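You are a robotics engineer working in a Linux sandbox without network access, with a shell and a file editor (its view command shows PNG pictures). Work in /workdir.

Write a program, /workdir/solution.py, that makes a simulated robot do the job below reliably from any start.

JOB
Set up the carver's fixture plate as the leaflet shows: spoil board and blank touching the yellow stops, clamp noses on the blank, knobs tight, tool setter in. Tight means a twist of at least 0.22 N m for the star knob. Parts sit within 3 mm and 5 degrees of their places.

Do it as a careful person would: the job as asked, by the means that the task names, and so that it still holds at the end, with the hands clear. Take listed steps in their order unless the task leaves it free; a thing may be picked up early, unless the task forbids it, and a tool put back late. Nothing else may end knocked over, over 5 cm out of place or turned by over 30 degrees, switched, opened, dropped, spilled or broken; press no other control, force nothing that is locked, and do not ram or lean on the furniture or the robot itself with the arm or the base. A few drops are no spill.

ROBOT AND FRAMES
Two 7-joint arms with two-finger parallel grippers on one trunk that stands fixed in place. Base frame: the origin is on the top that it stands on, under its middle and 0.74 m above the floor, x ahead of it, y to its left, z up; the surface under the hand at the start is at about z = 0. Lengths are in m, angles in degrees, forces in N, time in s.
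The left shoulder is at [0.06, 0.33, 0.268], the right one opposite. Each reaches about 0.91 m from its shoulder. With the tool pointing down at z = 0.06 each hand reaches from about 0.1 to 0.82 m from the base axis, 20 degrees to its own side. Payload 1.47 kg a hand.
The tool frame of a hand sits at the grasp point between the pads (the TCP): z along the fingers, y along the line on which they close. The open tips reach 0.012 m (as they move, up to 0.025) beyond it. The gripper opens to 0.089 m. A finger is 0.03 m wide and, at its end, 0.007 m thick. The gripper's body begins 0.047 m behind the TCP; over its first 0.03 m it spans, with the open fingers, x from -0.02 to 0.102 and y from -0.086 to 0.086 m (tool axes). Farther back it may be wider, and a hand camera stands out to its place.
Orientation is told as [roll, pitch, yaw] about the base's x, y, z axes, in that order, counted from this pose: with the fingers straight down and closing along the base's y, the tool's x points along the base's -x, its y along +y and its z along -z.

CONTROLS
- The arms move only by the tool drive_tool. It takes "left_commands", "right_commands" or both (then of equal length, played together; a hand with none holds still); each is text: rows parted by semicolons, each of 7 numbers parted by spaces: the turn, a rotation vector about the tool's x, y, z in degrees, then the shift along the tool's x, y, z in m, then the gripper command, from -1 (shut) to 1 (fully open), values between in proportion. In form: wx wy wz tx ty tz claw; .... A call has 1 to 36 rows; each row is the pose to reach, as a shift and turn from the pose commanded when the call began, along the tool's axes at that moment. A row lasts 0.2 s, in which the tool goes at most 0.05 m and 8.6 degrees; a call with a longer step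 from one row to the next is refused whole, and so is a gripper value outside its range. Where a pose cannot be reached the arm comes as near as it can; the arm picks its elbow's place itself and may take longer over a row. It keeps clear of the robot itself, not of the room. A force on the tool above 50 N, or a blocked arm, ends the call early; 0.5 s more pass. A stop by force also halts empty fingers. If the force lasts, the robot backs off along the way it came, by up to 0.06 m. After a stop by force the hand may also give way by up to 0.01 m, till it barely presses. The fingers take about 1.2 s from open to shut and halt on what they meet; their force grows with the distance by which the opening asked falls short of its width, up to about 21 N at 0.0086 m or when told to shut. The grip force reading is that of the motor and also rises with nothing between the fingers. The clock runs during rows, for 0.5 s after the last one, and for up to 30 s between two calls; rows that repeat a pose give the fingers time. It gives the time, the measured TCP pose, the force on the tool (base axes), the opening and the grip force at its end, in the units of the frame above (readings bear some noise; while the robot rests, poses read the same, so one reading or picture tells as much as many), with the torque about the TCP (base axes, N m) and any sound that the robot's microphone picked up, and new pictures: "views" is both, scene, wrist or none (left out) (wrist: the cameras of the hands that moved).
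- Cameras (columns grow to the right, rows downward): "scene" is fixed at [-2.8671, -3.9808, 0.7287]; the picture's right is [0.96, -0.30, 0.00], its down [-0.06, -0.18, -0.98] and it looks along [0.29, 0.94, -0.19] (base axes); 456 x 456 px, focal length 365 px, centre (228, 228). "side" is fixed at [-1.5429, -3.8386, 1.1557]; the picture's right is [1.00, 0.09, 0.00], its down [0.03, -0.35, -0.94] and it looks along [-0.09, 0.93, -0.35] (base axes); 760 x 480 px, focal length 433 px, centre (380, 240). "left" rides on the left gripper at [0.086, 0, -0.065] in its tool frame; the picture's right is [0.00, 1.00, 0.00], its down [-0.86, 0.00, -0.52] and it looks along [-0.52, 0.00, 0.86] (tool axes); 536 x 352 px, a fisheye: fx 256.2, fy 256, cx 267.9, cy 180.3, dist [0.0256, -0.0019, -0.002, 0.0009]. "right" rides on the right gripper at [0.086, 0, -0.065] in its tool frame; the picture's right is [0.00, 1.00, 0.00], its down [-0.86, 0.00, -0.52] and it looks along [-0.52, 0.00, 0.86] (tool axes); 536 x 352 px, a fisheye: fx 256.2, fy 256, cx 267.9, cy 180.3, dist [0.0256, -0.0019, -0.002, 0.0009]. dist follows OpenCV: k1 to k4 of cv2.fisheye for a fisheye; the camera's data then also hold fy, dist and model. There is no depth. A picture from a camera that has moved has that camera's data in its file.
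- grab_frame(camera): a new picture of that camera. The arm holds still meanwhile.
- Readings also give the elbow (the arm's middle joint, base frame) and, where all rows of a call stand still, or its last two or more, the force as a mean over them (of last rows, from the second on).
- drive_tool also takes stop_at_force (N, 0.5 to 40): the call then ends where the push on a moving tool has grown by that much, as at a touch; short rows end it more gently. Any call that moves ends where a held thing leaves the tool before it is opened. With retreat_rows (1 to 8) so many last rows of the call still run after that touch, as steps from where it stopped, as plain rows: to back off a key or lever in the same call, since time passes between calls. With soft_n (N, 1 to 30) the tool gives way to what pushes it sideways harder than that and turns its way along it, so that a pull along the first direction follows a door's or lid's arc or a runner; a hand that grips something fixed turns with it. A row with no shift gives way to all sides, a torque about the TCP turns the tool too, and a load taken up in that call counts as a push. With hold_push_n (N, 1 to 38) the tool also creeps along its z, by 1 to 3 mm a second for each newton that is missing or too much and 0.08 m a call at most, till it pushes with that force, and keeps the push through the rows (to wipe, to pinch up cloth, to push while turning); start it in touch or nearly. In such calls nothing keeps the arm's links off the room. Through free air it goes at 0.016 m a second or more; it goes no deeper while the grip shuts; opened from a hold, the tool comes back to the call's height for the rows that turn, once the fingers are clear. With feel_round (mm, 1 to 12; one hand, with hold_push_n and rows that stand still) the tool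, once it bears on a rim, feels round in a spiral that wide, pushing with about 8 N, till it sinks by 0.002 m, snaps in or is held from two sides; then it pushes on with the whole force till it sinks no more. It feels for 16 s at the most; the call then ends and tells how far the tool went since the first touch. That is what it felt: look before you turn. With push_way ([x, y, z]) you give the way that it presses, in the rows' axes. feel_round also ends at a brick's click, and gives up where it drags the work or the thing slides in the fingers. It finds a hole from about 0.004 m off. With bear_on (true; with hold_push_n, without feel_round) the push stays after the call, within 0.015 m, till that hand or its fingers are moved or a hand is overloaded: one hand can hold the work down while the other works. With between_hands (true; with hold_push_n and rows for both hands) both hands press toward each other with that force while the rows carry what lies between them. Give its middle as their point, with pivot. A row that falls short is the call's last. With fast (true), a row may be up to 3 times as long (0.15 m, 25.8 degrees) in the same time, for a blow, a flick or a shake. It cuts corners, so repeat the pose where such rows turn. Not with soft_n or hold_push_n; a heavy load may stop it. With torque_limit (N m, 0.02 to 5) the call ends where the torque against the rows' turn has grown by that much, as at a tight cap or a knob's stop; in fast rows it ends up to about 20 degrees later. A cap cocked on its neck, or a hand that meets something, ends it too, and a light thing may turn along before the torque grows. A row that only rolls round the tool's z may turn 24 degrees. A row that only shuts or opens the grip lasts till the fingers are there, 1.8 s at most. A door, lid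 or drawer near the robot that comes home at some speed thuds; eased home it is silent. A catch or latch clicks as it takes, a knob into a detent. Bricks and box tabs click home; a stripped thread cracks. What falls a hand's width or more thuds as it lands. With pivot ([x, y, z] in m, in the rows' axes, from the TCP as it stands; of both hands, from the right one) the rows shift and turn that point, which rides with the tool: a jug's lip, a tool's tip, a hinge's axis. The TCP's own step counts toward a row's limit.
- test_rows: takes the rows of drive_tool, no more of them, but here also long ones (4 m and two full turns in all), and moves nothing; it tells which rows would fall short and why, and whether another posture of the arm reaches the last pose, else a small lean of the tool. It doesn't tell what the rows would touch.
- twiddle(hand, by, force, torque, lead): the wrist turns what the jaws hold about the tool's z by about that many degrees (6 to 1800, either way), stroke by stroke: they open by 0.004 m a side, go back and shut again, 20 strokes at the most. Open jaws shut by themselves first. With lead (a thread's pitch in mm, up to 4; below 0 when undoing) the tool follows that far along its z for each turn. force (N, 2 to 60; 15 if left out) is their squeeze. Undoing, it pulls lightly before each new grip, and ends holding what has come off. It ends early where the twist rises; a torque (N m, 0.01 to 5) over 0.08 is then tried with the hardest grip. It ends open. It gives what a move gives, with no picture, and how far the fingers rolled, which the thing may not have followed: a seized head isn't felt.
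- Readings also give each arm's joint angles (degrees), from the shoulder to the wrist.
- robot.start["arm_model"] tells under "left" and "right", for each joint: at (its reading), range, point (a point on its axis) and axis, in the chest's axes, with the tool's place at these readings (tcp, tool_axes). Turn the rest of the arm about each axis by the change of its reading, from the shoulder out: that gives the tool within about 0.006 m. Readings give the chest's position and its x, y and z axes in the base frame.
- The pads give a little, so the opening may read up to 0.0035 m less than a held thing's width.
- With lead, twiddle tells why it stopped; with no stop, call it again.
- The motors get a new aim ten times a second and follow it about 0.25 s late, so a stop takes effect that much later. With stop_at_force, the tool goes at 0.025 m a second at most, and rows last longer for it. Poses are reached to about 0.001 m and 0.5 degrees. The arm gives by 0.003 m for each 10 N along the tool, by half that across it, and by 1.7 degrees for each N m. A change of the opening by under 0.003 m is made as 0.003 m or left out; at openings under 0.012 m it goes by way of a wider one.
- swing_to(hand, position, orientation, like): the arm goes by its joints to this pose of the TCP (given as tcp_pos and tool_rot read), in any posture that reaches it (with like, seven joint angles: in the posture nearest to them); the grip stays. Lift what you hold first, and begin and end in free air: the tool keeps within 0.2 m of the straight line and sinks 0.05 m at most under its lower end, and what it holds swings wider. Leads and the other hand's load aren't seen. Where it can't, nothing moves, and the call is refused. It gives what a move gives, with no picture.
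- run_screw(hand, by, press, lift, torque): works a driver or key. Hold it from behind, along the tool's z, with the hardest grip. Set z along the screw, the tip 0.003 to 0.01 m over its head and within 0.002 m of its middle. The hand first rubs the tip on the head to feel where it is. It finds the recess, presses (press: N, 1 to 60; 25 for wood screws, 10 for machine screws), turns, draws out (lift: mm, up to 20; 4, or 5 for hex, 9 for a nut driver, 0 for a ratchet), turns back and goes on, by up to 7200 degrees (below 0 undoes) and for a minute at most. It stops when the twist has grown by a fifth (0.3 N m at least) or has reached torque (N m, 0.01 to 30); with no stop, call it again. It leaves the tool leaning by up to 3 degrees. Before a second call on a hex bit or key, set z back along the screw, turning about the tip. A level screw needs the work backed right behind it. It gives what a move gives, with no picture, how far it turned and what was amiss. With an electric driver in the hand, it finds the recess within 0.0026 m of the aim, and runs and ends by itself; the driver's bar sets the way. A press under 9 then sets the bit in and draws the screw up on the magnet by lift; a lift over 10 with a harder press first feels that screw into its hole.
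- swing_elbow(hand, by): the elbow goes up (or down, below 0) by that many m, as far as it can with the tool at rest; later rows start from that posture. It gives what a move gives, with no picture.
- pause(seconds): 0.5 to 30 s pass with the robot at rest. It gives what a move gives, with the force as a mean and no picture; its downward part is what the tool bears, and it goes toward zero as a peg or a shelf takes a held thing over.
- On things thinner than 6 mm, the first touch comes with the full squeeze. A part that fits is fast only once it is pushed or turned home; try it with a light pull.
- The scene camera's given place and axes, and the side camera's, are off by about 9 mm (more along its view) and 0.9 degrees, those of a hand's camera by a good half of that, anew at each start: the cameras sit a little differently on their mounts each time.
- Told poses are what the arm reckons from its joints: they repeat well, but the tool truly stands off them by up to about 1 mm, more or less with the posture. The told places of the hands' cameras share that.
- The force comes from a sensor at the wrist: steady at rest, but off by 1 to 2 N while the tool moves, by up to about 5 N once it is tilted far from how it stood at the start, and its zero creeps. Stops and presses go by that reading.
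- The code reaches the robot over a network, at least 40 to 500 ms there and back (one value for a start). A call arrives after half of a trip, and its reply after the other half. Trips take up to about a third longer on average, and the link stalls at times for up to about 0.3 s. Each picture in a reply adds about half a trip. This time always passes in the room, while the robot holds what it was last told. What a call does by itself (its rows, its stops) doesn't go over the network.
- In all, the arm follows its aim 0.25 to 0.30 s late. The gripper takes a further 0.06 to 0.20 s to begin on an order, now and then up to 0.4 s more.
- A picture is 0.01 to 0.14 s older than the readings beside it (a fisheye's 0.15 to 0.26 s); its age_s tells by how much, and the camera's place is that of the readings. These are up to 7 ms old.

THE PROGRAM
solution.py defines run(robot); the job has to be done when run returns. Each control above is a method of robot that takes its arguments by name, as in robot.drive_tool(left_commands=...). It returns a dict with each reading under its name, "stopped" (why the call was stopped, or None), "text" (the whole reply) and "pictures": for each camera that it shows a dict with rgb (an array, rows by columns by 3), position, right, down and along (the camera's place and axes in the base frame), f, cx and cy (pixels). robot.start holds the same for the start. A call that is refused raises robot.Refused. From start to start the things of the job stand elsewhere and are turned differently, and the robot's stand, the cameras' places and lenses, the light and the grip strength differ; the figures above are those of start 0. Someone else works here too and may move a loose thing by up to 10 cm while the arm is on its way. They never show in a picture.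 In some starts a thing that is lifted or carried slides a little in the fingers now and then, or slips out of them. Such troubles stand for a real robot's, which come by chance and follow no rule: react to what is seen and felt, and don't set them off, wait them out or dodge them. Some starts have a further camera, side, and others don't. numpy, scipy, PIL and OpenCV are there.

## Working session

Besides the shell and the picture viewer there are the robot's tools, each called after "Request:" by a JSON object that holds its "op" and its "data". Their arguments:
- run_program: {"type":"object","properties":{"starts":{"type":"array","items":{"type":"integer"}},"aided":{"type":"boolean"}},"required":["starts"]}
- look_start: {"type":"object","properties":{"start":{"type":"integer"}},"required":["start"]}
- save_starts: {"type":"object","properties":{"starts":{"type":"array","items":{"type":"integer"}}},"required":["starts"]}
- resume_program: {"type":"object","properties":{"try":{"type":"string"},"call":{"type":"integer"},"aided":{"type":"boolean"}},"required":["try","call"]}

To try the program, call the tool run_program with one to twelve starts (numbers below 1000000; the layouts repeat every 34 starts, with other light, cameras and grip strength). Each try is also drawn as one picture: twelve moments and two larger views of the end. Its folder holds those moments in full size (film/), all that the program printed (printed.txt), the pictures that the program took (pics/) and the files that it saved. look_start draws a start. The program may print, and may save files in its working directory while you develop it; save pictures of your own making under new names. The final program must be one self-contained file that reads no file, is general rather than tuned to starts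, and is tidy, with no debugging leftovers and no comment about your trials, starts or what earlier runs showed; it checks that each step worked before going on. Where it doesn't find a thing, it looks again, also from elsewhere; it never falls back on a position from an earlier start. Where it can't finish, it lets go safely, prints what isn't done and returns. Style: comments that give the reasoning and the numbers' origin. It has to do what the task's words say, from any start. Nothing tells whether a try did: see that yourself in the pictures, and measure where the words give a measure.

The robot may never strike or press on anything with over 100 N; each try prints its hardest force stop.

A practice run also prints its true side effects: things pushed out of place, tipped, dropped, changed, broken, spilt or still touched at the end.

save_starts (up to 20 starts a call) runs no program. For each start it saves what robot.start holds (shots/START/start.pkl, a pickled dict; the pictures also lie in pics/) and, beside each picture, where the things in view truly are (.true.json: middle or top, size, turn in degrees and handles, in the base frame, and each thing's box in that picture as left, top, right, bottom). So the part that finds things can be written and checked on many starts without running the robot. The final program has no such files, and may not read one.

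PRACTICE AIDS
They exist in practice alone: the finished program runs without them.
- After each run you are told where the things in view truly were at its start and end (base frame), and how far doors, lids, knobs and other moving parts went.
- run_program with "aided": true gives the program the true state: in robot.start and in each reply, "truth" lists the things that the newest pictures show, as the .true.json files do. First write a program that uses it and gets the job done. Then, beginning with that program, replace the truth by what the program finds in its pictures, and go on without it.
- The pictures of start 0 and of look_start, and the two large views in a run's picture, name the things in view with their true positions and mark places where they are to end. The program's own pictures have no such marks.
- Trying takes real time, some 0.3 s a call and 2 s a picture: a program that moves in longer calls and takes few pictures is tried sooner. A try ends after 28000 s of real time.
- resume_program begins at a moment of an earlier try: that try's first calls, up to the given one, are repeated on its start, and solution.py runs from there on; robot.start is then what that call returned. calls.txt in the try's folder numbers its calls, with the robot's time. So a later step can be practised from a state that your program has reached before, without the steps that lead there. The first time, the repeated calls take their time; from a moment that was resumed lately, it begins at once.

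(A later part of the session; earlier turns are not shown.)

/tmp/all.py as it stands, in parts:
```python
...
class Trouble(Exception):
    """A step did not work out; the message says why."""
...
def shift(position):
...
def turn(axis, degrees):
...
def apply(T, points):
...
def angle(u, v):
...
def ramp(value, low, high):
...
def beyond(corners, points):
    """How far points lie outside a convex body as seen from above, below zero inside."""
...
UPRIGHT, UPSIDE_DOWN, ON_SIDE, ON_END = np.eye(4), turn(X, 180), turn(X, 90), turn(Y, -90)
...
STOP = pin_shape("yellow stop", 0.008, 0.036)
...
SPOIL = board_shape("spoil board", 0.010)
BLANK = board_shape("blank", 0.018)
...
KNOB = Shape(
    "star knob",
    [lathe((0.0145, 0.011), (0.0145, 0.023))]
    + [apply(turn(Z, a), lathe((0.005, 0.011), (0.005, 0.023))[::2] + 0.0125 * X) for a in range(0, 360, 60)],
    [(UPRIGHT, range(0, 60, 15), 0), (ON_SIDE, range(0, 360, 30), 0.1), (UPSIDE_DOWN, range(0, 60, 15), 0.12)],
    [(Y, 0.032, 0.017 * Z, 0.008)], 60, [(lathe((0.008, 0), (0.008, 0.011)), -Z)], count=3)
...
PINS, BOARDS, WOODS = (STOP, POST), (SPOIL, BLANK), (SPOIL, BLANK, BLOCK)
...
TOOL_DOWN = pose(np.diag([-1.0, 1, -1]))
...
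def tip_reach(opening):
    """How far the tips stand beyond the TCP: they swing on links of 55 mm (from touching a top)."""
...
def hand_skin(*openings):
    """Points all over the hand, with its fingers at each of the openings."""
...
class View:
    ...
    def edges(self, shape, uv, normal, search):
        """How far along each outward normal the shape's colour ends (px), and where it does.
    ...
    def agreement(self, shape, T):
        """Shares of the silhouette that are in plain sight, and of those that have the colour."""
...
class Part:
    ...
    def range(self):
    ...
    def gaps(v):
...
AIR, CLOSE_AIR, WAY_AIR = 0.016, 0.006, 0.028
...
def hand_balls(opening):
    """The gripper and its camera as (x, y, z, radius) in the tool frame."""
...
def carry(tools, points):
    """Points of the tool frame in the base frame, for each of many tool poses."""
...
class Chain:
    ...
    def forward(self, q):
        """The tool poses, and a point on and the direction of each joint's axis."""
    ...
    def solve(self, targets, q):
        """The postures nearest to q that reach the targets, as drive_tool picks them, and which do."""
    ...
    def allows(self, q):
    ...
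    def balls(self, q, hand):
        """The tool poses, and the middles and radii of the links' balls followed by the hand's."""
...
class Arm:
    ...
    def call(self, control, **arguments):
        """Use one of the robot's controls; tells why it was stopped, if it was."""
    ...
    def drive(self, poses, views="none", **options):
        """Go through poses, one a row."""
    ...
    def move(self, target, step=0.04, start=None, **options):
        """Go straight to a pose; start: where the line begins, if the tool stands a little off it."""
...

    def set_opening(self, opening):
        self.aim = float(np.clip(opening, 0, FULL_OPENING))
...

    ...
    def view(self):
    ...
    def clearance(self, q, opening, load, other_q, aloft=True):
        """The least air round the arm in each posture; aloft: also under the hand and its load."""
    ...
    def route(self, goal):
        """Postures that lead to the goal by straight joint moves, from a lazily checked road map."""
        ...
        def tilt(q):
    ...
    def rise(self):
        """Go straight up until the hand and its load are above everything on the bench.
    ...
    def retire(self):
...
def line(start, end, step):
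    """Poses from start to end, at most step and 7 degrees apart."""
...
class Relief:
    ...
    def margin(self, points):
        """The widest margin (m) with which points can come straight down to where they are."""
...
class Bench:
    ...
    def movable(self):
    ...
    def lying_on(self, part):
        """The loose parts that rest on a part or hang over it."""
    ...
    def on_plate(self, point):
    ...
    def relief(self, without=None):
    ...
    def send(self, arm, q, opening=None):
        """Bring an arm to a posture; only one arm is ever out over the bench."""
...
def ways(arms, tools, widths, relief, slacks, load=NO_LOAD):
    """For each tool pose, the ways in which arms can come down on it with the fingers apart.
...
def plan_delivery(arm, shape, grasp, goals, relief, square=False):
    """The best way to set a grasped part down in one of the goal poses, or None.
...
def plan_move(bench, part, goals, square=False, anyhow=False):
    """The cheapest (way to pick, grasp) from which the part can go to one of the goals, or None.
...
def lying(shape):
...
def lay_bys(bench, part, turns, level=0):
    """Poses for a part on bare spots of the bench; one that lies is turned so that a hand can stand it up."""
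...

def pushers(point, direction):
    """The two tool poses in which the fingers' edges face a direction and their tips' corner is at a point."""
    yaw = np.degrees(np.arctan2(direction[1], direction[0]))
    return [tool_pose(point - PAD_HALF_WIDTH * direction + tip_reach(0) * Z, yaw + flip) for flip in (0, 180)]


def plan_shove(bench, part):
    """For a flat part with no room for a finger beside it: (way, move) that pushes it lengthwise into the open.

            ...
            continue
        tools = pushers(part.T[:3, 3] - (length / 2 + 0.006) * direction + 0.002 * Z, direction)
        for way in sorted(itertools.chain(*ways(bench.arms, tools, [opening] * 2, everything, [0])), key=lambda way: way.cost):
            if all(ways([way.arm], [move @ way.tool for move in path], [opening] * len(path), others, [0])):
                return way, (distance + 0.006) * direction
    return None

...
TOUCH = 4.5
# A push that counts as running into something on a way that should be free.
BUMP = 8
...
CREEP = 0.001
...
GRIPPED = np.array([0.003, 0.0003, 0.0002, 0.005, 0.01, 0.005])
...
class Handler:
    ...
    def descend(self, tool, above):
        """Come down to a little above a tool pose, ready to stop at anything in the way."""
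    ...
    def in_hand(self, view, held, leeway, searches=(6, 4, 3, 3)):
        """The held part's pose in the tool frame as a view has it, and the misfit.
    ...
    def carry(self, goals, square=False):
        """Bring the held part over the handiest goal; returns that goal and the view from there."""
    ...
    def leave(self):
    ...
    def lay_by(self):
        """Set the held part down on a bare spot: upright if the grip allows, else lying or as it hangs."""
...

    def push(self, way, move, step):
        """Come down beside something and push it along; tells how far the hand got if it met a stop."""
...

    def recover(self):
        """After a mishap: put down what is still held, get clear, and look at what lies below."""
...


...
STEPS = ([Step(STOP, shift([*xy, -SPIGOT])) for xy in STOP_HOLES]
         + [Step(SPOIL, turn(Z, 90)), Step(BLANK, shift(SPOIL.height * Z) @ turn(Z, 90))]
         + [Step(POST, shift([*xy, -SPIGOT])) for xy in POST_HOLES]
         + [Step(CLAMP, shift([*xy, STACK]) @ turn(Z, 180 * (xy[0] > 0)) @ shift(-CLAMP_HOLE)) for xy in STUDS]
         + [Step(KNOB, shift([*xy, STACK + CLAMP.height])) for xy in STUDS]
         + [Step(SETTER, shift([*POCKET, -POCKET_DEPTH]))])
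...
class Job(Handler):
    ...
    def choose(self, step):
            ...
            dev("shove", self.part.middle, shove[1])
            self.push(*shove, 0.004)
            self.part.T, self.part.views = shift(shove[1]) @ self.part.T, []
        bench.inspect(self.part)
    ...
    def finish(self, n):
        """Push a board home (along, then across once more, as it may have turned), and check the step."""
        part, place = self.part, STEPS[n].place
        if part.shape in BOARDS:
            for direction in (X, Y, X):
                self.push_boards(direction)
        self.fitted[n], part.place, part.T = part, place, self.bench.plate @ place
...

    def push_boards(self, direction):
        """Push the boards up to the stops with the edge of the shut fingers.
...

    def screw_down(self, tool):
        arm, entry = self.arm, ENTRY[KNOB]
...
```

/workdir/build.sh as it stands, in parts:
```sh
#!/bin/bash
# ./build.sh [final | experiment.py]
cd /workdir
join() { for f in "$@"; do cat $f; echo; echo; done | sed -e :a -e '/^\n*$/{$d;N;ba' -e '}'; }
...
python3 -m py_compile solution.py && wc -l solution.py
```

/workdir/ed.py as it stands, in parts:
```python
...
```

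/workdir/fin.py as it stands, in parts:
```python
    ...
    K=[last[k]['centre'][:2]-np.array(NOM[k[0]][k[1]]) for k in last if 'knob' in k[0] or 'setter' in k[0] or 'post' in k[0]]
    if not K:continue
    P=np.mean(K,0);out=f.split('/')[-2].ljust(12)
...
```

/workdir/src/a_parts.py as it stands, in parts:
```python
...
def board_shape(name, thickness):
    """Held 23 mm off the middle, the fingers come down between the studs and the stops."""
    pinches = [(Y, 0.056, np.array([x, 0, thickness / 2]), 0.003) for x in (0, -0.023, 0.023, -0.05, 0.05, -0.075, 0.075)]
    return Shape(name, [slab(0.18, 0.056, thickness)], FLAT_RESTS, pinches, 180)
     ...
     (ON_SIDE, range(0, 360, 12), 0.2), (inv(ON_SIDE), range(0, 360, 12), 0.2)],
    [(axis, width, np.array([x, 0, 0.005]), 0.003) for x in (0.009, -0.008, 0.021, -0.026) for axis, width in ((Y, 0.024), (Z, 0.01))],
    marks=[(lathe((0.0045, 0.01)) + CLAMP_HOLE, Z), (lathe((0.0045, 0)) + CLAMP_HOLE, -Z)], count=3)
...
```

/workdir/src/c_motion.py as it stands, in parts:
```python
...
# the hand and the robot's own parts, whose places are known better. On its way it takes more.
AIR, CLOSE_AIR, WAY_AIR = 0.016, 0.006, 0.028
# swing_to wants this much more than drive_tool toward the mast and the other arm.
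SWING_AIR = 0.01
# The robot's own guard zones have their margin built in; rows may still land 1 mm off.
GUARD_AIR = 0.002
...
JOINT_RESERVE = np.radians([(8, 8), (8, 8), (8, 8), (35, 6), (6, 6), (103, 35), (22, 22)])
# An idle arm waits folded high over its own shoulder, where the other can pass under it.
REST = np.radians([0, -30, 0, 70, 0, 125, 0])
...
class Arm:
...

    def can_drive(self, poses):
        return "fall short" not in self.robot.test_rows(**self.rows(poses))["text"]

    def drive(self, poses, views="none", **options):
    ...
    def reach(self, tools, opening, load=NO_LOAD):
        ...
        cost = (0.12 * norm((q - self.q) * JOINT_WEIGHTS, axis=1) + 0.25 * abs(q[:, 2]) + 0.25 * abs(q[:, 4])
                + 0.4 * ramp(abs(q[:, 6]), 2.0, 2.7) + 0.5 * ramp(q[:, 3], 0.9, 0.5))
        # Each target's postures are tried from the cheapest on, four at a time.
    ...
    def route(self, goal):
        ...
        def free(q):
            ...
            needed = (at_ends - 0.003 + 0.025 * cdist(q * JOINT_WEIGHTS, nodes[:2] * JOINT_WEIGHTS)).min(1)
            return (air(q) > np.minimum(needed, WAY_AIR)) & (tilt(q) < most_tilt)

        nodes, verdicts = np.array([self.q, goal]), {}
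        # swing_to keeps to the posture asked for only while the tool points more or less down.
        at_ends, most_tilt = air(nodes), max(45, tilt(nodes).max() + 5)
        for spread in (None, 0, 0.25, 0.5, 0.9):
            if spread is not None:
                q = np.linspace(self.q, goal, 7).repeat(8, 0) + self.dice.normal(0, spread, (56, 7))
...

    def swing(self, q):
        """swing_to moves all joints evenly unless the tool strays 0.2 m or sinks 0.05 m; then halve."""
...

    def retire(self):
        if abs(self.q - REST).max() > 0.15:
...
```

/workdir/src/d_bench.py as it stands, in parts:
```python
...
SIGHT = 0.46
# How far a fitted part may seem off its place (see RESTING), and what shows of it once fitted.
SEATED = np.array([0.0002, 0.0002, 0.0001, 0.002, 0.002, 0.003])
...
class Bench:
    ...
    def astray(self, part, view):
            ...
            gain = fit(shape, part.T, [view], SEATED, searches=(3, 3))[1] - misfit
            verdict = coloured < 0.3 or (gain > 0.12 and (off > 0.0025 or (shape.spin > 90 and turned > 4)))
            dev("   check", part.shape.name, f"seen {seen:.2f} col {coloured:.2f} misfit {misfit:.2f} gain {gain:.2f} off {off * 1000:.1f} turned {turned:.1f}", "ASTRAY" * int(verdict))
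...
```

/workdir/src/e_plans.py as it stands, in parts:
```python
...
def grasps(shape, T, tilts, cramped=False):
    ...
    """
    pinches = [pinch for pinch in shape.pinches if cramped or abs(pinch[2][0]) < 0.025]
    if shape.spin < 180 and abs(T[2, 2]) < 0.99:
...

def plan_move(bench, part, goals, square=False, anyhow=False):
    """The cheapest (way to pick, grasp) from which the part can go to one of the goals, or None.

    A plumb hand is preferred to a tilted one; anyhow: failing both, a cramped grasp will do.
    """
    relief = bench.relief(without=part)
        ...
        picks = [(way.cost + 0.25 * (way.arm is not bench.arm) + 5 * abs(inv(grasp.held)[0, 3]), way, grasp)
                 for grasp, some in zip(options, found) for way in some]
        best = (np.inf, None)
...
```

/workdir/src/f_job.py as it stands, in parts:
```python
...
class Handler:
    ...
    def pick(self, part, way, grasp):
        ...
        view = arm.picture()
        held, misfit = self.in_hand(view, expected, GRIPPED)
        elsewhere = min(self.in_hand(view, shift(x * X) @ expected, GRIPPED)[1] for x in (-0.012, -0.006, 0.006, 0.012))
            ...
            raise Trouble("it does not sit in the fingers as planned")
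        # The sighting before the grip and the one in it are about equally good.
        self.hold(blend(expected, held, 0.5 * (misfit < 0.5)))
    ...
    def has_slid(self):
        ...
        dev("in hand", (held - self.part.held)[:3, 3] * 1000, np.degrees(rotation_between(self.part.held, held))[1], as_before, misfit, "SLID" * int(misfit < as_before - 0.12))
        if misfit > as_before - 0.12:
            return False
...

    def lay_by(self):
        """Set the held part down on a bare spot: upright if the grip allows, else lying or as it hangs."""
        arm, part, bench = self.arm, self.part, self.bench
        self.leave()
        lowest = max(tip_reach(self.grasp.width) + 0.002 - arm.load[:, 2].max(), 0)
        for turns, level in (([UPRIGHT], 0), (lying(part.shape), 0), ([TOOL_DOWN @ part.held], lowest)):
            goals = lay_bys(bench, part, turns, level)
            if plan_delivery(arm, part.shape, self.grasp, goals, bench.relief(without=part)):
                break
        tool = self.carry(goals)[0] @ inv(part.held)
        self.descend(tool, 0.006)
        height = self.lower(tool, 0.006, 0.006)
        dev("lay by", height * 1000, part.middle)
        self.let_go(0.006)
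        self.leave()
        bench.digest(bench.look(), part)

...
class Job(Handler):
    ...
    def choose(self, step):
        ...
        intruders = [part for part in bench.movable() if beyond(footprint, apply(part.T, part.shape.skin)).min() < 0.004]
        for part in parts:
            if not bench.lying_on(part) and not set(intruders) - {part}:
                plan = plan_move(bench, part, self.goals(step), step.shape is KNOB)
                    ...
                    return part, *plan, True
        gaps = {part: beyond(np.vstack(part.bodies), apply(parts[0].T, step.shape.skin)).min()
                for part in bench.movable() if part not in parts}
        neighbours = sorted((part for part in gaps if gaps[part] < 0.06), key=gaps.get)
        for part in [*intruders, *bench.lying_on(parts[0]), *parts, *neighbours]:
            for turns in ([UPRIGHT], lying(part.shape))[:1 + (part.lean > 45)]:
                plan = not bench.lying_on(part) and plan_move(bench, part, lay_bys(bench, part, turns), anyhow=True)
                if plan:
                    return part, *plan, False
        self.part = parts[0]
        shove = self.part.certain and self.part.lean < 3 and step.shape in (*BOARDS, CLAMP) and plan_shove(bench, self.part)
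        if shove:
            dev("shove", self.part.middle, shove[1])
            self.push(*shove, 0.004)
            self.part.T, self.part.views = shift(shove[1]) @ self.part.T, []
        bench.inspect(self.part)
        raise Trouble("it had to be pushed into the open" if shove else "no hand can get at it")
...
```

```bash
cd /workdir && cat > e1.py <<'E'
from ed import *
sub(C,'''    def can_drive(self, poses):
        return "fall short" not in self.robot.test_rows(**self.rows(poses))["text"]
''','''    def foreseen(self, poses):
        """The postures in which drive_tool would go through poses, beginning with the present one."""
        return np.vstack(list(itertools.accumulate(poses, lambda q, T: self.chain.solve(T[None], q)[0], initial=self.q[None])))

    def can_drive(self, poses):
        """Whether the robot finds that it can reach poses, and the arm would stay clear of the room in them."""
        air = self.clearance(self.foreseen(poses), self.opening, self.load, self.other.q, aloft=False)
        return air.min() > AIR - SETTLING and "fall short" not in self.robot.test_rows(**self.rows(poses))["text"]
''')
sub(C,'''AIR, CLOSE_AIR, WAY_AIR = 0.016, 0.006, 0.028
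''','''AIR, CLOSE_AIR, WAY_AIR = 0.016, 0.006, 0.028
# How much of that air may be gone once the arm has settled.
SETTLING = 0.0055
''')
between(C,'    def swing(self, q):','    def retire(self):','''    def off(self, q):
        """How far the arm stands off a posture, from the elbow on: a plumb upper arm may turn on the spot."""
        here, there = self.chain.balls(np.array([self.q, q]), hand_balls(self.opening))[1]
        return norm(here - there, axis=1)[np.flatnonzero(self.chain.carriers > 1)[0]:].max()

    def legs(self, start, end):
        """swing_to moves all joints evenly unless the tool strays 0.2 m or sinks 0.05 m; such legs are halved."""
        path = self.chain.forward(np.linspace(start, end, 15))[0][:, :3, 3]
        if norm(path - np.linspace(path[0], path[-1], 15), axis=1).max() < 0.15 and path[:, 2].min() > path[[0, -1], 2].min() - 0.03:
            return [end]
        return self.legs(start, (start + end) / 2) + self.legs((start + end) / 2, end)

    def swing(self, q):
        tools = self.chain.forward(np.linspace(self.q, q, 15))[0]
        angles = Rotation.from_matrix((tools[-1] @ TOOL_DOWN)[:3, :3]).as_euler("xyz", degrees=True)
        try:
            return self.call("swing_to", hand=self.side, position=tools[-1, :3, 3].tolist(), orientation=angles.tolist(),
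                             like=np.degrees(q).tolist())
        except Trouble:
            # drive_tool can follow the same way, if the postures that it will pick are free too.
            rows = [T for a, b in zip(tools, tools[1:]) for T in line(a, b, 0.03)]
            postures = self.foreseen(rows)
            air = self.clearance(postures, self.opening, self.load, self.other.q)
            if air.min() < min(air[0] - 0.003, AIR) or not self.chain.allows(postures[-1:]):
                raise
            return self.drive(rows)

    def travel(self, goal):
        """Go to a posture above the bench's clutter; the way is planned anew if a leg ends off its posture."""
        self.tried = goal
        stopped = self.rise()
        for _ in range(4 * (not stopped and abs(goal - self.q).max() > 0.01)):
            for q in [q for leg in itertools.pairwise([self.q, *self.route(goal)]) for q in self.legs(*leg)]:
                stopped = self.swing(q)
                if stopped or self.off(q) > 0.025 or abs(self.q - q).max() > 0.3:
                    break
            if stopped or self.off(goal) < 0.025:
                break
        if stopped:
            raise Trouble(f"the {self.side} arm was stopped on its way: {stopped}")
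        if norm((self.chain.forward(goal[None])[0][0] - self.T)[:3, 3]) > 0.02:
            raise Trouble(f"the {self.side} arm does not get there")

''')
sub(C,'''                + 0.4 * ramp(abs(q[:, 6]), 2.0, 2.7) + 0.5 * ramp(q[:, 3], 0.9, 0.5))''','''                + 0.4 * ramp(abs(q[:, 6]), 2.0, 2.7) + 0.5 * ramp(q[:, 3], 0.9, 0.5) + (abs(q[:, 2]) > PLAIN_TWIST))''')
sub(C,'''# An idle arm waits''','''# With the upper arm twisted further than this (radians), swing_to often finds no way on.
PLAIN_TWIST = 1.5
# An idle arm waits''')
sub(C,'''            return (air(q) > np.minimum(needed, WAY_AIR)) & (tilt(q) < most_tilt)
''','''            return (air(q) > np.minimum(needed, WAY_AIR)) & (tilt(q) < most_tilt) & (abs(q[:, 2]) < most_twist)
''')
sub(C,'''        at_ends, most_tilt = air(nodes), max(45, tilt(nodes).max() + 5)
''','''        at_ends, most_tilt = air(nodes), max(45, tilt(nodes).max() + 5)
        most_twist = max(PLAIN_TWIST, *abs(nodes[:, 2])) + 0.2
''')
sub(E,'''def plan_move(bench, part, goals, square=False, anyhow=False):
    """The cheapest (way to pick, grasp) from which the part can go to one of the goals, or None.

    A plumb hand is preferred to a tilted one; anyhow: failing both, a cramped grasp will do.
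    """''','''def plan_move(bench, part, goals, twist, square=False, anyhow=False):
    """The cheapest (way to pick, grasp) from which the part can go to one of the goals, or None.

    A plumb hand is preferred to a tilted one; anyhow: failing both, a cramped grasp will do.
    twist: the most by which the upper arm may be twisted.
    """''')
sub(E,'''                 for grasp, some in zip(options, found) for way in some]''','''                 for grasp, some in zip(options, found) for way in some if abs(way.posture[2]) < twist]''')
sub(E,'abs(pinch[2][0]) < 0.025]','abs(pinch[2][0]) < 0.026]')
sub(A,'''"""Held 23 mm off the middle, the fingers come down between the studs and the stops."""''','''"""Held 25 mm off the middle, the fingers come down between the studs and the stops."""''')
sub(A,'(0, -0.023, 0.023,','(0, -0.025, 0.025,')
sub(A,'0.021, -0.026)','0.021, -0.028)')
between(F,'        for part in parts:\n            if not bench.lying_on(part) and not set','        self.part = parts[0]\n','''        gaps = {part: beyond(np.vstack(part.bodies), apply(parts[0].T, step.shape.skin)).min()
                for part in bench.movable() if part not in parts}
        neighbours = sorted((part for part in gaps if gaps[part] < 0.06), key=gaps.get)
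        for twist, in_the_way in ((PLAIN_TWIST, []), (np.inf, neighbours)):
            for part in parts:
                if not bench.lying_on(part) and not set(intruders) - {part}:
                    plan = plan_move(bench, part, self.goals(step), twist, step.shape is KNOB, step.shape in BOARDS)
                    if plan:
                        return part, *plan, True
            for part in [*intruders, *bench.lying_on(parts[0]), *parts, *in_the_way]:
                for turns in ([UPRIGHT], lying(part.shape))[:1 + (part.lean > 45)]:
                    plan = not bench.lying_on(part) and plan_move(bench, part, lay_bys(bench, part, turns), twist, anyhow=True)
                    if plan:
                        return part, *plan, False
''')
between(F,'        held, misfit = self.in_hand(view, expected, GRIPPED)','        # The sighting before the grip','''        # A pose well off the expected one has to suit the edges clearly better.
        fits = [self.in_hand(view, shift(x * X) @ expected, GRIPPED) for x in (0, -0.012, -0.006, 0.006, 0.012)]
        held, misfit = min(fits, key=lambda result: result[1] + CLEARLY * (norm((result[0] - expected)[:3, 3]) > 0.004))
        coloured = view.agreement(part.shape, arm.T @ held)[1]
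        dev("grip", part.shape.name, arm.side, "tilt", round(angle(way.tool[:3, 2], -Z)), "open", arm.opening, "at", part.middle, "fit", (held - expected)[:3, 3] * 1000, misfit, coloured, "q", np.degrees(arm.q).round().astype(int).tolist())
        if coloured < 0.3 or norm((held - expected)[:3, 3]) > 0.005:
            raise Trouble("it does not sit in the fingers as planned")
''')
sub(F,'''        if misfit > as_before - 0.12:''','''        if misfit > as_before - CLEARLY:''')
sub(D,'(gain > 0.12 and','(gain > CLEARLY and')
sub(D,'''# How far a fitted part may seem off''','''# One pose suits a view clearly better than another if its misfit is lower by this much.
CLEARLY = 0.12
# How far a fitted part may seem off''')
between(F,'    def lay_by(self):','        tool = self.carry(goals)[0]','''    def lay_by(self):
        """Set the held part down on a bare spot, as nearly upright as the grip allows.

        Failing that, it is laid down or left as it hangs; not so a board, which could fall on its face.
        """
        arm, part, bench = self.arm, self.part, self.bench
        self.leave()
        choices = [([turn(inv(part.held)[:3, 1], a) for a in {lean, -lean}], 0) for lean in (0, 5, 15, 30)]
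        if part.shape not in BOARDS:
            lowest = max(tip_reach(self.grasp.width) + 0.002 - arm.load[:, 2].max(), 0)
            choices[2:] = (lying(part.shape), 0), ([TOOL_DOWN @ part.held], lowest)
        for turns, level in choices:
            goals = lay_bys(bench, part, turns, level)
            if plan_delivery(arm, part.shape, self.grasp, goals, bench.relief(without=part)):
                break
''')
E
python3 e1.py && python3 --version && python3 - <<'E'
import pickle
log=pickle.load(open('/workdir/runs/016_start13/log.pkl','rb'))
ks=set()
for n,kw,r in log:
    if isinstance(r,dict): ks|=set(r)
print(ks)
for n,kw,r in log[200:]:
    if n=='drive_tool' and 'mean' in r['text']: print(r['text'][:1500]);break
E
grep -n "push\|board" runs/016_start13/dev.txt | cut -c1-150; grep -n "push\|board" runs/016_start24/dev.txt | cut -c1-150
```

```text
Python 3.13.15
{"left joints allow a turn about the tool's z of", 'left_mean force', 'stopped in row 9 (left hand)', 'time_s', 'stopped in row 22 (left hand)', 'truth', 'stopped', 'stopped in row 23 (right hand)', 'stopped in row 4 (right hand)', 'stopped in row 7 (right hand)', 'left_wrist_torque', 'stopped in row 13 (right hand)', 'right_opening', 'right_gripper_force', 'stopped in row 19 (right hand)', 'left_elbow', 'right_tool_rot', 'stopped in row 23 (left hand)', 'right_joint angles', 'right_tcp_pos', 'stopped in row 22 (right hand)', 'arm_model', 'stopped in row 24 (left hand)', 'left_gripper_force', 'left_force', 'right_mean force', 'left_opening', 'stopped in row 11 (right hand)', 'text', 'right_force', 'stopped in row 19 (left hand)', 'right_wrist_torque', 'fingers rolled', 'right_elbow', 'left_tool_rot', 'chest position', 'left_tcp_pos', "right joints allow a turn about the tool's z of", 'stopped in row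 8 (right hand)', 'strokes', 'stopped in row 21 (right hand)', 'stopped in row 5 (right hand)', 'every row is in reach', 'chest axes', 'stopped in row 25 (left hand)', 'pictures', 'left_joint angles'}
time_s: 428.5
left_tcp_pos: [0.257, 0.3302, 0.642]
left_tool_rot: [0.0, 14.8, 180.0]
left_force: [0.8, 0.6, -0.2]
left_mean force: [0.72, 0.7, -0.32]
left_wrist_torque: [-0.08, 0.1, 0.0]
left_opening: 0.0888
left_gripper_force: 0.0
left_joint angles: [0.0, -29.7, 0.0, 69.6, 0.0, 125.3, -0.1]
left_elbow: [-0.04, 0.33, 0.549]
right_tcp_pos: [0.3495, 0.2403, 0.0274]
right_tool_rot: [0.1, 0.4, -90.8]
right_force: [0.0, -0.5, 0.0]
right_mean force: [-0.11, -0.54, 0.33]
right_wrist_torque: [0.2, 0.01, 0.01]
right_opening: 0.0559
right_gripper_force: 27.3
right_joint angles: [62.7, 46.4, 0.5, 83.2, -0.3, 50.0, -26.0]
right_elbow: [0.174, -0.109, 0.432]
right joints allow a turn about the tool's z of: [230.0, -170.0]
chest position: [-0.0, -0.0001, 0.268]
chest axes: [[1.0, 0.0, 0.0], [0.0, 1.0, 0.0], [0.0, 0.0, 1.0]]
20:[143] grip spoil board right tilt 29 open 0.0559 at [0.114 0.179 0.004] fit [-0.069 -0.066 -0.148] 0.3422 0.3665 0.9920259 q [65, 33, 7, 109, 30, 5
23:[162] grip spoil board right tilt 0 open 0.0559 at [0.181 0.138 0.005] fit [-2.68  0.24  0.14] 0.3226 0.2143 0.9953052 q [76, 23, -3, 124, 2, 32, 7
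26:[169] board [0.064 0.029 0.267]
27:[178] push [1. 0. 0.] -1.06 8.5
28:[184] push [0. 1. 0.] -2.37 8.74
29:[190] push [1. 0. 0.] -1.46 8.5
30:[192]    check spoil board seen 0.99 col 0.97 misfit 0.04 gain 0.00 off 0.7 turned 0.1 
36:[227] board [ 0.31 -1.12 -0.94]
37:[236] push [1. 0. 0.] -2.21 8.47
38:[242] push [0. 1. 0.] -2.47 9.6
39:[248] push [1. 0. 0.] -2.0 8.47
19:[133] grip spoil board left tilt 30 open 0.056 at [0.176 0.35  0.005] fit [-1.67  0.27  0.12] 0.1312 0.1333 0.95988643 q [-55, -18, -9, 174, 18, 50
22:[152] grip spoil board left tilt 0 open 0.056 at [0.219 0.539 0.005] fit [0.156 0.286 0.14 ] 0.0723 0.0765 0.9982299 q [-54, -11, -4, 171, -4, 20, 
23:spoil board: there is no room to set it down as it is held.
27:[174] grip spoil board left tilt 1 open 0.056 at [0.28  0.558 0.005] fit [0.421 0.159 0.134] 0.1029 0.104 0.9987113 q [-56, -5, 10, 164, 2, 22, -18
30:[181] board [ 0.48 -0.94 -0.28]
31:[190] push [1. 0. 0.] -2.13 8.24
32:[196] push [0. 1. 0.] -1.9 9.5
33:[202] push [1. 0. 0.] -1.93 8.24
34:[204]    check spoil board seen 0.99 col 0.96 misfit 0.04 gain 0.00 off 0.7 turned 0.0 
38:[219] board [ 0.98 -0.5  -0.12]
39:[228] push [1. 0. 0.] -2.23 7.91
40:[234] push [0. 1. 0.] -2.0 9.23
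41:[240] push [1. 0. 0.] -2.23 7.91
```

```bash
cd /workdir && cat > e2.py <<'E'
from ed import *
between(F,'    def push(self, way, move, step):','    def recover(self):','''    def push(self, way, direction, distance, feel=0):
        """Come down beside something and push it along, then up to feel further till it meets a stop.

        Tells how far the hand had got if it met one. It feels in small steps and reads the force
        at rest, since a stop by force comes late, at some 10 N.
        """
        self.bench.send(way.arm, way.posture, way.opening)
        self.descend(way.tool, 0)
        arm = self.arm
        idle = arm.feel(way.tool)
        met = arm.move(shift(distance * direction) @ way.tool, 3 * CREEP, way.tool, stop_at_force=TOUCH)
        for further in np.arange(0, feel, CREEP / 3):
            if not met:
                force = (idle - arm.feel(shift((distance + further) * direction) @ way.tool)) @ direction
                met = force > SNUG
                dev("   feel", round(further * 1000, 2), ((arm.T - way.tool)[:3, 3] @ direction - distance) * 1000, force)
        gone = (arm.T - way.tool)[:3, 3] @ direction
        arm.move(shift(-0.006 * direction) @ arm.T)
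        self.leave()
        return gone if met else None

''')
sub(F,'''# A push that counts as running''','''# At rest the reading is steady, and this push will do: both boards slide under 1.5 N.
SNUG = 2.8
# A push that counts as running''')
sub(C,'''    def set_opening(self, opening):''','''    def feel(self, target):
        """Take a small step and tell the force on the tool once it rests."""
        self.drive([target] * 4)
        return np.array(self.reply.get(self.side + "_mean force", self.force))

    def set_opening(self, opening):''')
sub(F,'''            self.push(*shove, 0.004)
            self.part.T, self.part.views = shift(shove[1]) @ self.part.T, []''','''            self.push(*shove)
            self.part.T, self.part.views = shift(shove[1] * shove[2]) @ self.part.T, []''')
sub(E,'''return way, (distance + 0.006) * direction''','''return way, direction, distance + 0.006''')
sub(E,'''(way, move) that pushes it lengthwise''','''(way, direction, distance) to push it lengthwise''')
sub(E,'''def pushers(point, direction):''','''def pushers(point, direction, opening):''')
sub(E,'''+ tip_reach(0) * Z, yaw + flip)''','''+ tip_reach(opening) * Z, yaw + flip)''')
sub(E,'''+ 0.002 * Z, direction)''','''+ 0.002 * Z, direction, opening)''')
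between(F,'    def push_boards(self, direction):','    def screw_down(self','''    def push_boards(self, direction, opening):
        """Push the boards up to the stops with the fingers' edges.

        The edges span both boards, so these end flush. That matters: the stops sit loose in their
        holes, and a blank that stands 1 mm proud of the spoil board leans them over by 6 degrees.
        """
        bench = self.bench
        home = apply(STEPS[3].place, SPOIL.corners) @ direction
        now = [apply(inv(bench.plate) @ part.T, part.shape.corners) @ direction for part in bench.parts
               if part.shape in BOARDS and bench.on_plate(part.middle)]
        gap = home.min() - np.min([home, *now]) + 0.006
        tools = [bench.plate @ tool for tool in pushers((home.min() - gap) * direction + 0.005 * Z, direction, opening)]
        options = itertools.chain(*ways(bench.arms, tools, [opening] * 2, bench.relief(), [0]))
        way = min(options, key=lambda way: way.cost + (way.arm is not self.arm), default=None)
        if way is None:
            raise Trouble("there is no room to push it up to the stops")
        gone = self.push(way, bench.plate[:3, :3] @ direction, gap - 0.0005, 0.005)
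        dev("push", direction, gone and (gap - gone) * 1000, gap * 1000)
        if gone is None or gone < gap - 0.0015:
            raise Trouble("it does not meet the stops")

''')
sub(F,'''        """Push a board home (along, then across once more, as it may have turned), and check the step."""''','''        """Push a board home, lengthwise and then across with the fingers apart to square it; check the step."""''')
sub(F,'''            for direction in (X, Y, X):
                self.push_boards(direction)''','''            self.push_boards(Y, 0)
            self.push_boards(X, 0.044)''')
E
python3 e2.py && sed -i 's/    if not K:continue/    if not K:K=[P]/' fin.py && echo 'STEPS[5:] = []' > x_boards.py && ./build.sh x_boards.py && export OMP_NUM_THREADS=1 && cat > t46.py <<'E'
from lib import *
b=saved_bench('016_start13')
b.parts=[p for p in b.parts if p.shape in (STOP,*BOARDS)]
for st,p in zip(STEPS,sorted(b.parts,key=lambda p:[STOP,SPOIL,BLANK].index(p.shape))):p.place=st.place;p.T=b.plate@st.place
for op in (.03,.036,.04,.044,.048,.052):
  for z in (.003,.005,.006):
    tools=[b.plate@t for t in pushers(-.0365*X+z*Z,X,op)]
    R=b.relief()
    print(op,z,[R.margin(apply(t,hand_skin(op,op))) for t in tools],[[round(w.cost,2) for w in ws] for ws in ways(b.arms,tools,[op]*2,R,[0])])
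E
python3 t46.py
```

```text
2204 solution.py
0.03 0.003 [np.float64(0.003), np.float64(0.003)] [[np.float64(2.75), np.float64(3.03)], [np.float64(2.72), np.float64(2.83)]]
0.03 0.005 [np.float64(0.003), np.float64(0.003)] [[np.float64(2.75), np.float64(3.02)], [np.float64(2.72), np.float64(2.82)]]
0.03 0.006 [np.float64(0.005), np.float64(0.005)] [[np.float64(2.55), np.float64(2.82)], [np.float64(2.52), np.float64(2.62)]]
0.036 0.003 [0.0, 0.0] [[], []]
0.036 0.005 [0.0, 0.0] [[], []]
0.036 0.006 [np.float64(0.005), np.float64(0.005)] [[np.float64(2.55), np.float64(2.82)], [np.float64(2.52), np.float64(2.62)]]
0.04 0.003 [0.0, 0.0] [[], []]
0.04 0.005 [0.0, 0.0] [[], []]
0.04 0.006 [np.float64(0.005), np.float64(0.005)] [[np.float64(2.55), np.float64(2.82)], [np.float64(2.52), np.float64(2.62)]]
0.044 0.003 [0.0, 0.0] [[], []]
0.044 0.005 [0.0, 0.0] [[], []]
0.044 0.006 [np.float64(0.005), np.float64(0.005)] [[np.float64(2.55), np.float64(2.82)], [np.float64(2.52), np.float64(2.62)]]
0.048 0.003 [0.0, 0.0] [[], []]
0.048 0.005 [0.0, 0.0] [[], []]
0.048 0.006 [np.float64(0.005), np.float64(0.005)] [[np.float64(2.55), np.float64(2.82)], [np.float64(2.52), np.float64(2.62)]]
0.052 0.003 [0.0, 0.0] [[], []]
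0.052 0.005 [0.0, 0.0] [[], []]
0.052 0.006 [np.float64(0.003), np.float64(0.003)] [[np.float64(2.75), np.float64(3.03)], [np.float64(2.72), np.float64(2.83)]]
```

```bash
cd /workdir && python3 - <<'E'
from ed import *
sub(F,'self.push_boards(X, 0.044)','self.push_boards(X, 0.03)')
E
./build.sh x_boards.py
```

```text
2204 solution.py
```

Request:
{"op": "run_program", "data": {"starts": [13,24,27,2], "aided": true}}

```text
start 13: the program ran to its end; ended at 499 s after 246 calls; force stops 0; side effects: none; picture: runs/017_start13/film.png
truly, at the start (base frame, m): yellow stop middle [0.479, -0.017, 0.018], turned -153.0 degrees; red heel post middle [0.518, 0.209, 0.021], turned 13.0 degrees; blue strap clamp middle [0.166, -0.091, 0.005], turned 157.0 degrees; yellow stop middle [0.154, 0.096, 0.018], turned -10.0 degrees; red heel post middle [0.272, 0.214, 0.021], turned -159.0 degrees; blue strap clamp middle [0.162, -0.248, 0.005], turned -144.0 degrees; yellow stop middle [0.224, 0.082, 0.018], turned 43.0 degrees; red heel post middle [0.501, 0.311, 0.021], turned -29.0 degrees; blue strap clamp middle [0.32, -0.386, 0.005], turned -36.0 degrees; spoil board middle [0.115, 0.179, 0.005], turned 0.0 degrees; thick carving blank middle [0.349, 0.219, 0.009], turned -91.0 degrees; green tool setter middle [0.312, -0.472, 0.016], turned -73.0 degrees; star knob middle [0.415, -0.58, 0.012], turned 175.0 degrees; star knob middle [0.233, -0.514, 0.012], turned 151.0 degrees; star knob middle [0.509, -0.46, 0.012], turned -130.0 degrees; leaflet middle [0.609, -0.157, 0.133], turned -91.0 degrees
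truly, at the end (base frame, m): yellow stop middle [0.333, -0.003, 0.023], turned -124.0 degrees; red heel post middle [0.518, 0.209, 0.021], turned 13.0 degrees; blue strap clamp middle [0.166, -0.091, 0.005], turned 157.0 degrees; yellow stop middle [0.37, -0.152, 0.023], turned -34.0 degrees; red heel post middle [0.272, 0.214, 0.021], turned -159.0 degrees; blue strap clamp middle [0.162, -0.248, 0.005], turned -144.0 degrees; yellow stop middle [0.37, -0.052, 0.023], turned -11.0 degrees; red heel post middle [0.501, 0.311, 0.021], turned -29.0 degrees; blue strap clamp middle [0.32, -0.386, 0.005], turned -36.0 degrees; spoil board middle [0.334, -0.101, 0.023], turned -90.0 degrees; thick carving blank middle [0.334, -0.101, 0.037], turned -90.0 degrees; green tool setter middle [0.312, -0.472, 0.016], turned -73.0 degrees; star knob middle [0.415, -0.58, 0.012], turned 175.0 degrees; star knob middle [0.233, -0.514, 0.012], turned 151.0 degrees; star knob middle [0.509, -0.46, 0.012], turned -130.0 degrees
The fixture is set up.
calls 247 cpu 24

start 24: the program ran to its end; ended at 497 s after 244 calls; force stops 0; side effects: none; picture: runs/017_start24/film.png
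truly, at the start (base frame, m): yellow stop middle [0.551, 0.327, 0.018], turned 32.0 degrees; red heel post middle [0.369, 0.277, 0.021], turned 113.0 degrees; blue strap clamp middle [0.296, -0.172, 0.005], turned 177.0 degrees; yellow stop middle [0.48, 0.157, 0.018], turned 17.0 degrees; red heel post middle [0.445, 0.529, 0.021], turned 87.0 degrees; blue strap clamp middle [0.479, -0.043, 0.005], turned 154.0 degrees; yellow stop middle [0.261, 0.334, 0.018], turned 91.0 degrees; red heel post middle [0.479, 0.22, 0.011], turned 88.0 degrees; blue strap clamp middle [0.321, -0.376, 0.005], turned 115.0 degrees; spoil board middle [0.176, 0.35, 0.005], turned -83.0 degrees; thick carving blank middle [0.338, 0.4, 0.009], turned -99.0 degrees; green tool setter middle [0.343, -0.254, 0.016], turned 19.0 degrees; star knob middle [0.458, -0.166, 0.012], turned -88.0 degrees; star knob middle [0.561, -0.208, 0.012], turned -145.0 degrees; star knob middle [0.283, -0.288, 0.012], turned -153.0 degrees; leaflet middle [0.622, 0.068, 0.133], turned -90.0 degrees
truly, at the end (base frame, m): yellow stop middle [0.333, 0.197, 0.023], turned -11.0 degrees; red heel post middle [0.369, 0.277, 0.021], turned 113.0 degrees; blue strap clamp middle [0.296, -0.172, 0.005], turned 177.0 degrees; yellow stop middle [0.37, 0.048, 0.023], turned 56.0 degrees; red heel post middle [0.445, 0.529, 0.021], turned 87.0 degrees; blue strap clamp middle [0.479, -0.043, 0.005], turned 154.0 degrees; yellow stop middle [0.37, 0.148, 0.023], turned 136.0 degrees; red heel post middle [0.479, 0.22, 0.011], turned 88.0 degrees; blue strap clamp middle [0.321, -0.376, 0.005], turned 115.0 degrees; spoil board middle [0.334, 0.099, 0.023], turned -90.0 degrees; thick carving blank middle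 [0.334, 0.099, 0.037], turned 90.0 degrees; green tool setter middle [0.343, -0.254, 0.016], turned 19.0 degrees; star knob middle [0.458, -0.166, 0.012], turned -88.0 degrees; star knob middle [0.561, -0.208, 0.012], turned -145.0 degrees; star knob middle [0.283, -0.288, 0.012], turned -153.0 degrees
[97] !!! heard thud
yellow stop: it did not come up with the hand.
The fixture is set up.
calls 245 cpu 19

start 27: the program ran to its end; ended at 634 s after 264 calls; force stops 0; side effects: none; picture: runs/017_start27/film.png
truly, at the start (base frame, m): yellow stop middle [0.343, 0.163, 0.008], turned -4.0 degrees; red heel post middle [0.43, 0.103, 0.021], turned -66.0 degrees; blue strap clamp middle [0.311, -0.254, 0.005], turned 163.0 degrees; yellow stop middle [0.586, 0.298, 0.018], turned 131.0 degrees; red heel post middle [0.201, 0.201, 0.021], turned -61.0 degrees; blue strap clamp middle [0.444, -0.395, 0.005], turned 80.0 degrees; yellow stop middle [0.206, 0.261, 0.018], turned 170.0 degrees; red heel post middle [0.529, 0.342, 0.021], turned -45.0 degrees; blue strap clamp middle [0.227, -0.229, 0.005], turned 45.0 degrees; spoil board middle [0.067, 0.197, 0.005], turned 2.0 degrees; thick carving blank middle [0.29, 0.299, 0.009], turned -90.0 degrees; green tool setter middle [0.373, -0.341, 0.016], turned 3.0 degrees; star knob middle [0.232, -0.499, 0.012], turned -51.0 degrees; star knob middle [0.211, -0.357, 0.012], turned -38.0 degrees; star knob middle [0.287, -0.402, 0.012], turned -108.0 degrees; leaflet middle [0.566, -0.056, 0.133], turned -88.0 degrees
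truly, at the end (base frame, m): yellow stop middle [0.319, -0.052, 0.023], turned -71.0 degrees; red heel post middle [0.43, 0.103, 0.021], turned -66.0 degrees; blue strap clamp middle [0.311, -0.254, 0.005], turned 163.0 degrees; yellow stop middle [0.283, 0.096, 0.023], turned -171.0 degrees; red heel post middle [0.201, 0.201, 0.021], turned -61.0 degrees; blue strap clamp middle [0.444, -0.395, 0.005], turned 80.0 degrees; yellow stop middle [0.319, 0.048, 0.023], turned 118.0 degrees; red heel post middle [0.529, 0.342, 0.021], turned -45.0 degrees; blue strap clamp middle [0.227, -0.229, 0.005], turned 45.0 degrees; spoil board middle [0.067, 0.196, 0.005], turned 2.0 degrees; thick carving blank middle [0.56, -0.381, 0.009], turned 120.0 degrees; green tool setter middle [0.373, -0.341, 0.016], turned 3.0 degrees; star knob middle [0.232, -0.499, 0.012], turned -51.0 degrees; star knob middle [0.211, -0.357, 0.012], turned -38.0 degrees; star knob middle [0.287, -0.402, 0.012], turned -108.0 degrees
yellow stop: no hand can get at it.
spoil board: it does not sit in the fingers as planned.
spoil board: the left arm finds no free way.
spoil board: the left arm finds no free way.
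spoil board: the left arm finds no free way.
spoil board: the left arm finds no free way.
spoil board: the left arm finds no free way.
spoil board: the left arm finds no free way.
spoil board: the left arm finds no free way.
spoil board: the left arm finds no free way.
spoil board: the left arm finds no free way.
spoil board: the left arm finds no free way.
spoil board: the left arm finds no free way.
spoil board: the left arm finds no free way.
spoil board: the left arm finds no free way.
Giving up: the spoil board could not be put in its place.
Not done: spoil board, blank.
calls 265 cpu 86

start 2: the program ran to its end; ended at 422 s after 162 calls; force stops 0; side effects: none; picture: runs/017_start2/film.png
truly, at the start (base frame, m): yellow stop middle [0.306, 0.445, 0.018], turned -7.0 degrees; red heel post middle [0.428, 0.669, 0.021], turned 43.0 degrees; blue strap clamp middle [0.397, -0.202, 0.005], turned -23.0 degrees; yellow stop middle [0.451, 0.188, 0.018], turned 10.0 degrees; red heel post middle [0.186, 0.298, 0.021], turned 8.0 degrees; blue strap clamp middle [0.433, -0.036, 0.005], turned -11.0 degrees; yellow stop middle [0.295, 0.356, 0.008], turned 57.0 degrees; red heel post middle [0.465, 0.104, 0.021], turned 45.0 degrees; blue strap clamp middle [0.226, -0.16, 0.005], turned -116.0 degrees; spoil board middle [0.155, 0.507, 0.005], turned -144.0 degrees; thick carving blank middle [0.359, 0.463, 0.009], turned -91.0 degrees; green tool setter middle [0.076, 0.072, 0.016], turned -144.0 degrees; star knob middle [0.229, 0.021, 0.012], turned -157.0 degrees; star knob middle [0.16, 0.179, 0.012], turned 73.0 degrees; star knob middle [0.379, -0.286, 0.012], turned -156.0 degrees; leaflet middle [0.624, 0.091, 0.133],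 turned -88.0 degrees
truly, at the end (base frame, m): yellow stop middle [0.333, 0.297, 0.023], turned -58.0 degrees; red heel post middle [0.428, 0.669, 0.021], turned 43.0 degrees; blue strap clamp middle [0.397, -0.202, 0.005], turned -23.0 degrees; yellow stop middle [0.369, 0.248, 0.023], turned -11.0 degrees; red heel post middle [0.186, 0.298, 0.021], turned 8.0 degrees; blue strap clamp middle [0.433, -0.036, 0.005], turned -11.0 degrees; yellow stop middle [0.295, 0.356, 0.008], turned 57.0 degrees; red heel post middle [0.465, 0.104, 0.021], turned 45.0 degrees; blue strap clamp middle [0.226, -0.16, 0.005], turned -116.0 degrees; spoil board middle [0.155, 0.507, 0.005], turned -144.0 degrees; thick carving blank middle [0.359, 0.463, 0.009], turned -91.0 degrees; green tool setter middle [0.076, 0.072, 0.016], turned -144.0 degrees; star knob middle [0.229, 0.021, 0.012], turned -157.0 degrees; star knob middle [0.16, 0.179, 0.012], turned 73.0 degrees; star knob middle [0.379, -0.286, 0.012], turned -156.0 degrees
yellow stop: no hand can get at it.
yellow stop: no hand can get at it.
yellow stop: no hand can get at it.
yellow stop: no hand can get at it.
yellow stop: no hand can get at it.
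yellow stop: no hand can get at it.
yellow stop: no hand can get at it.
yellow stop: no hand can get at it.
yellow stop: no hand can get at it.
yellow stop: no hand can get at it.
yellow stop: no hand can get at it.
yellow stop: no hand can get at it.
yellow stop: no hand can get at it.
yellow stop: no hand can get at it.
Giving up: the yellow stop could not be put in its place.
Not done: yellow stop, spoil board, blank.
calls 163 cpu 73
```

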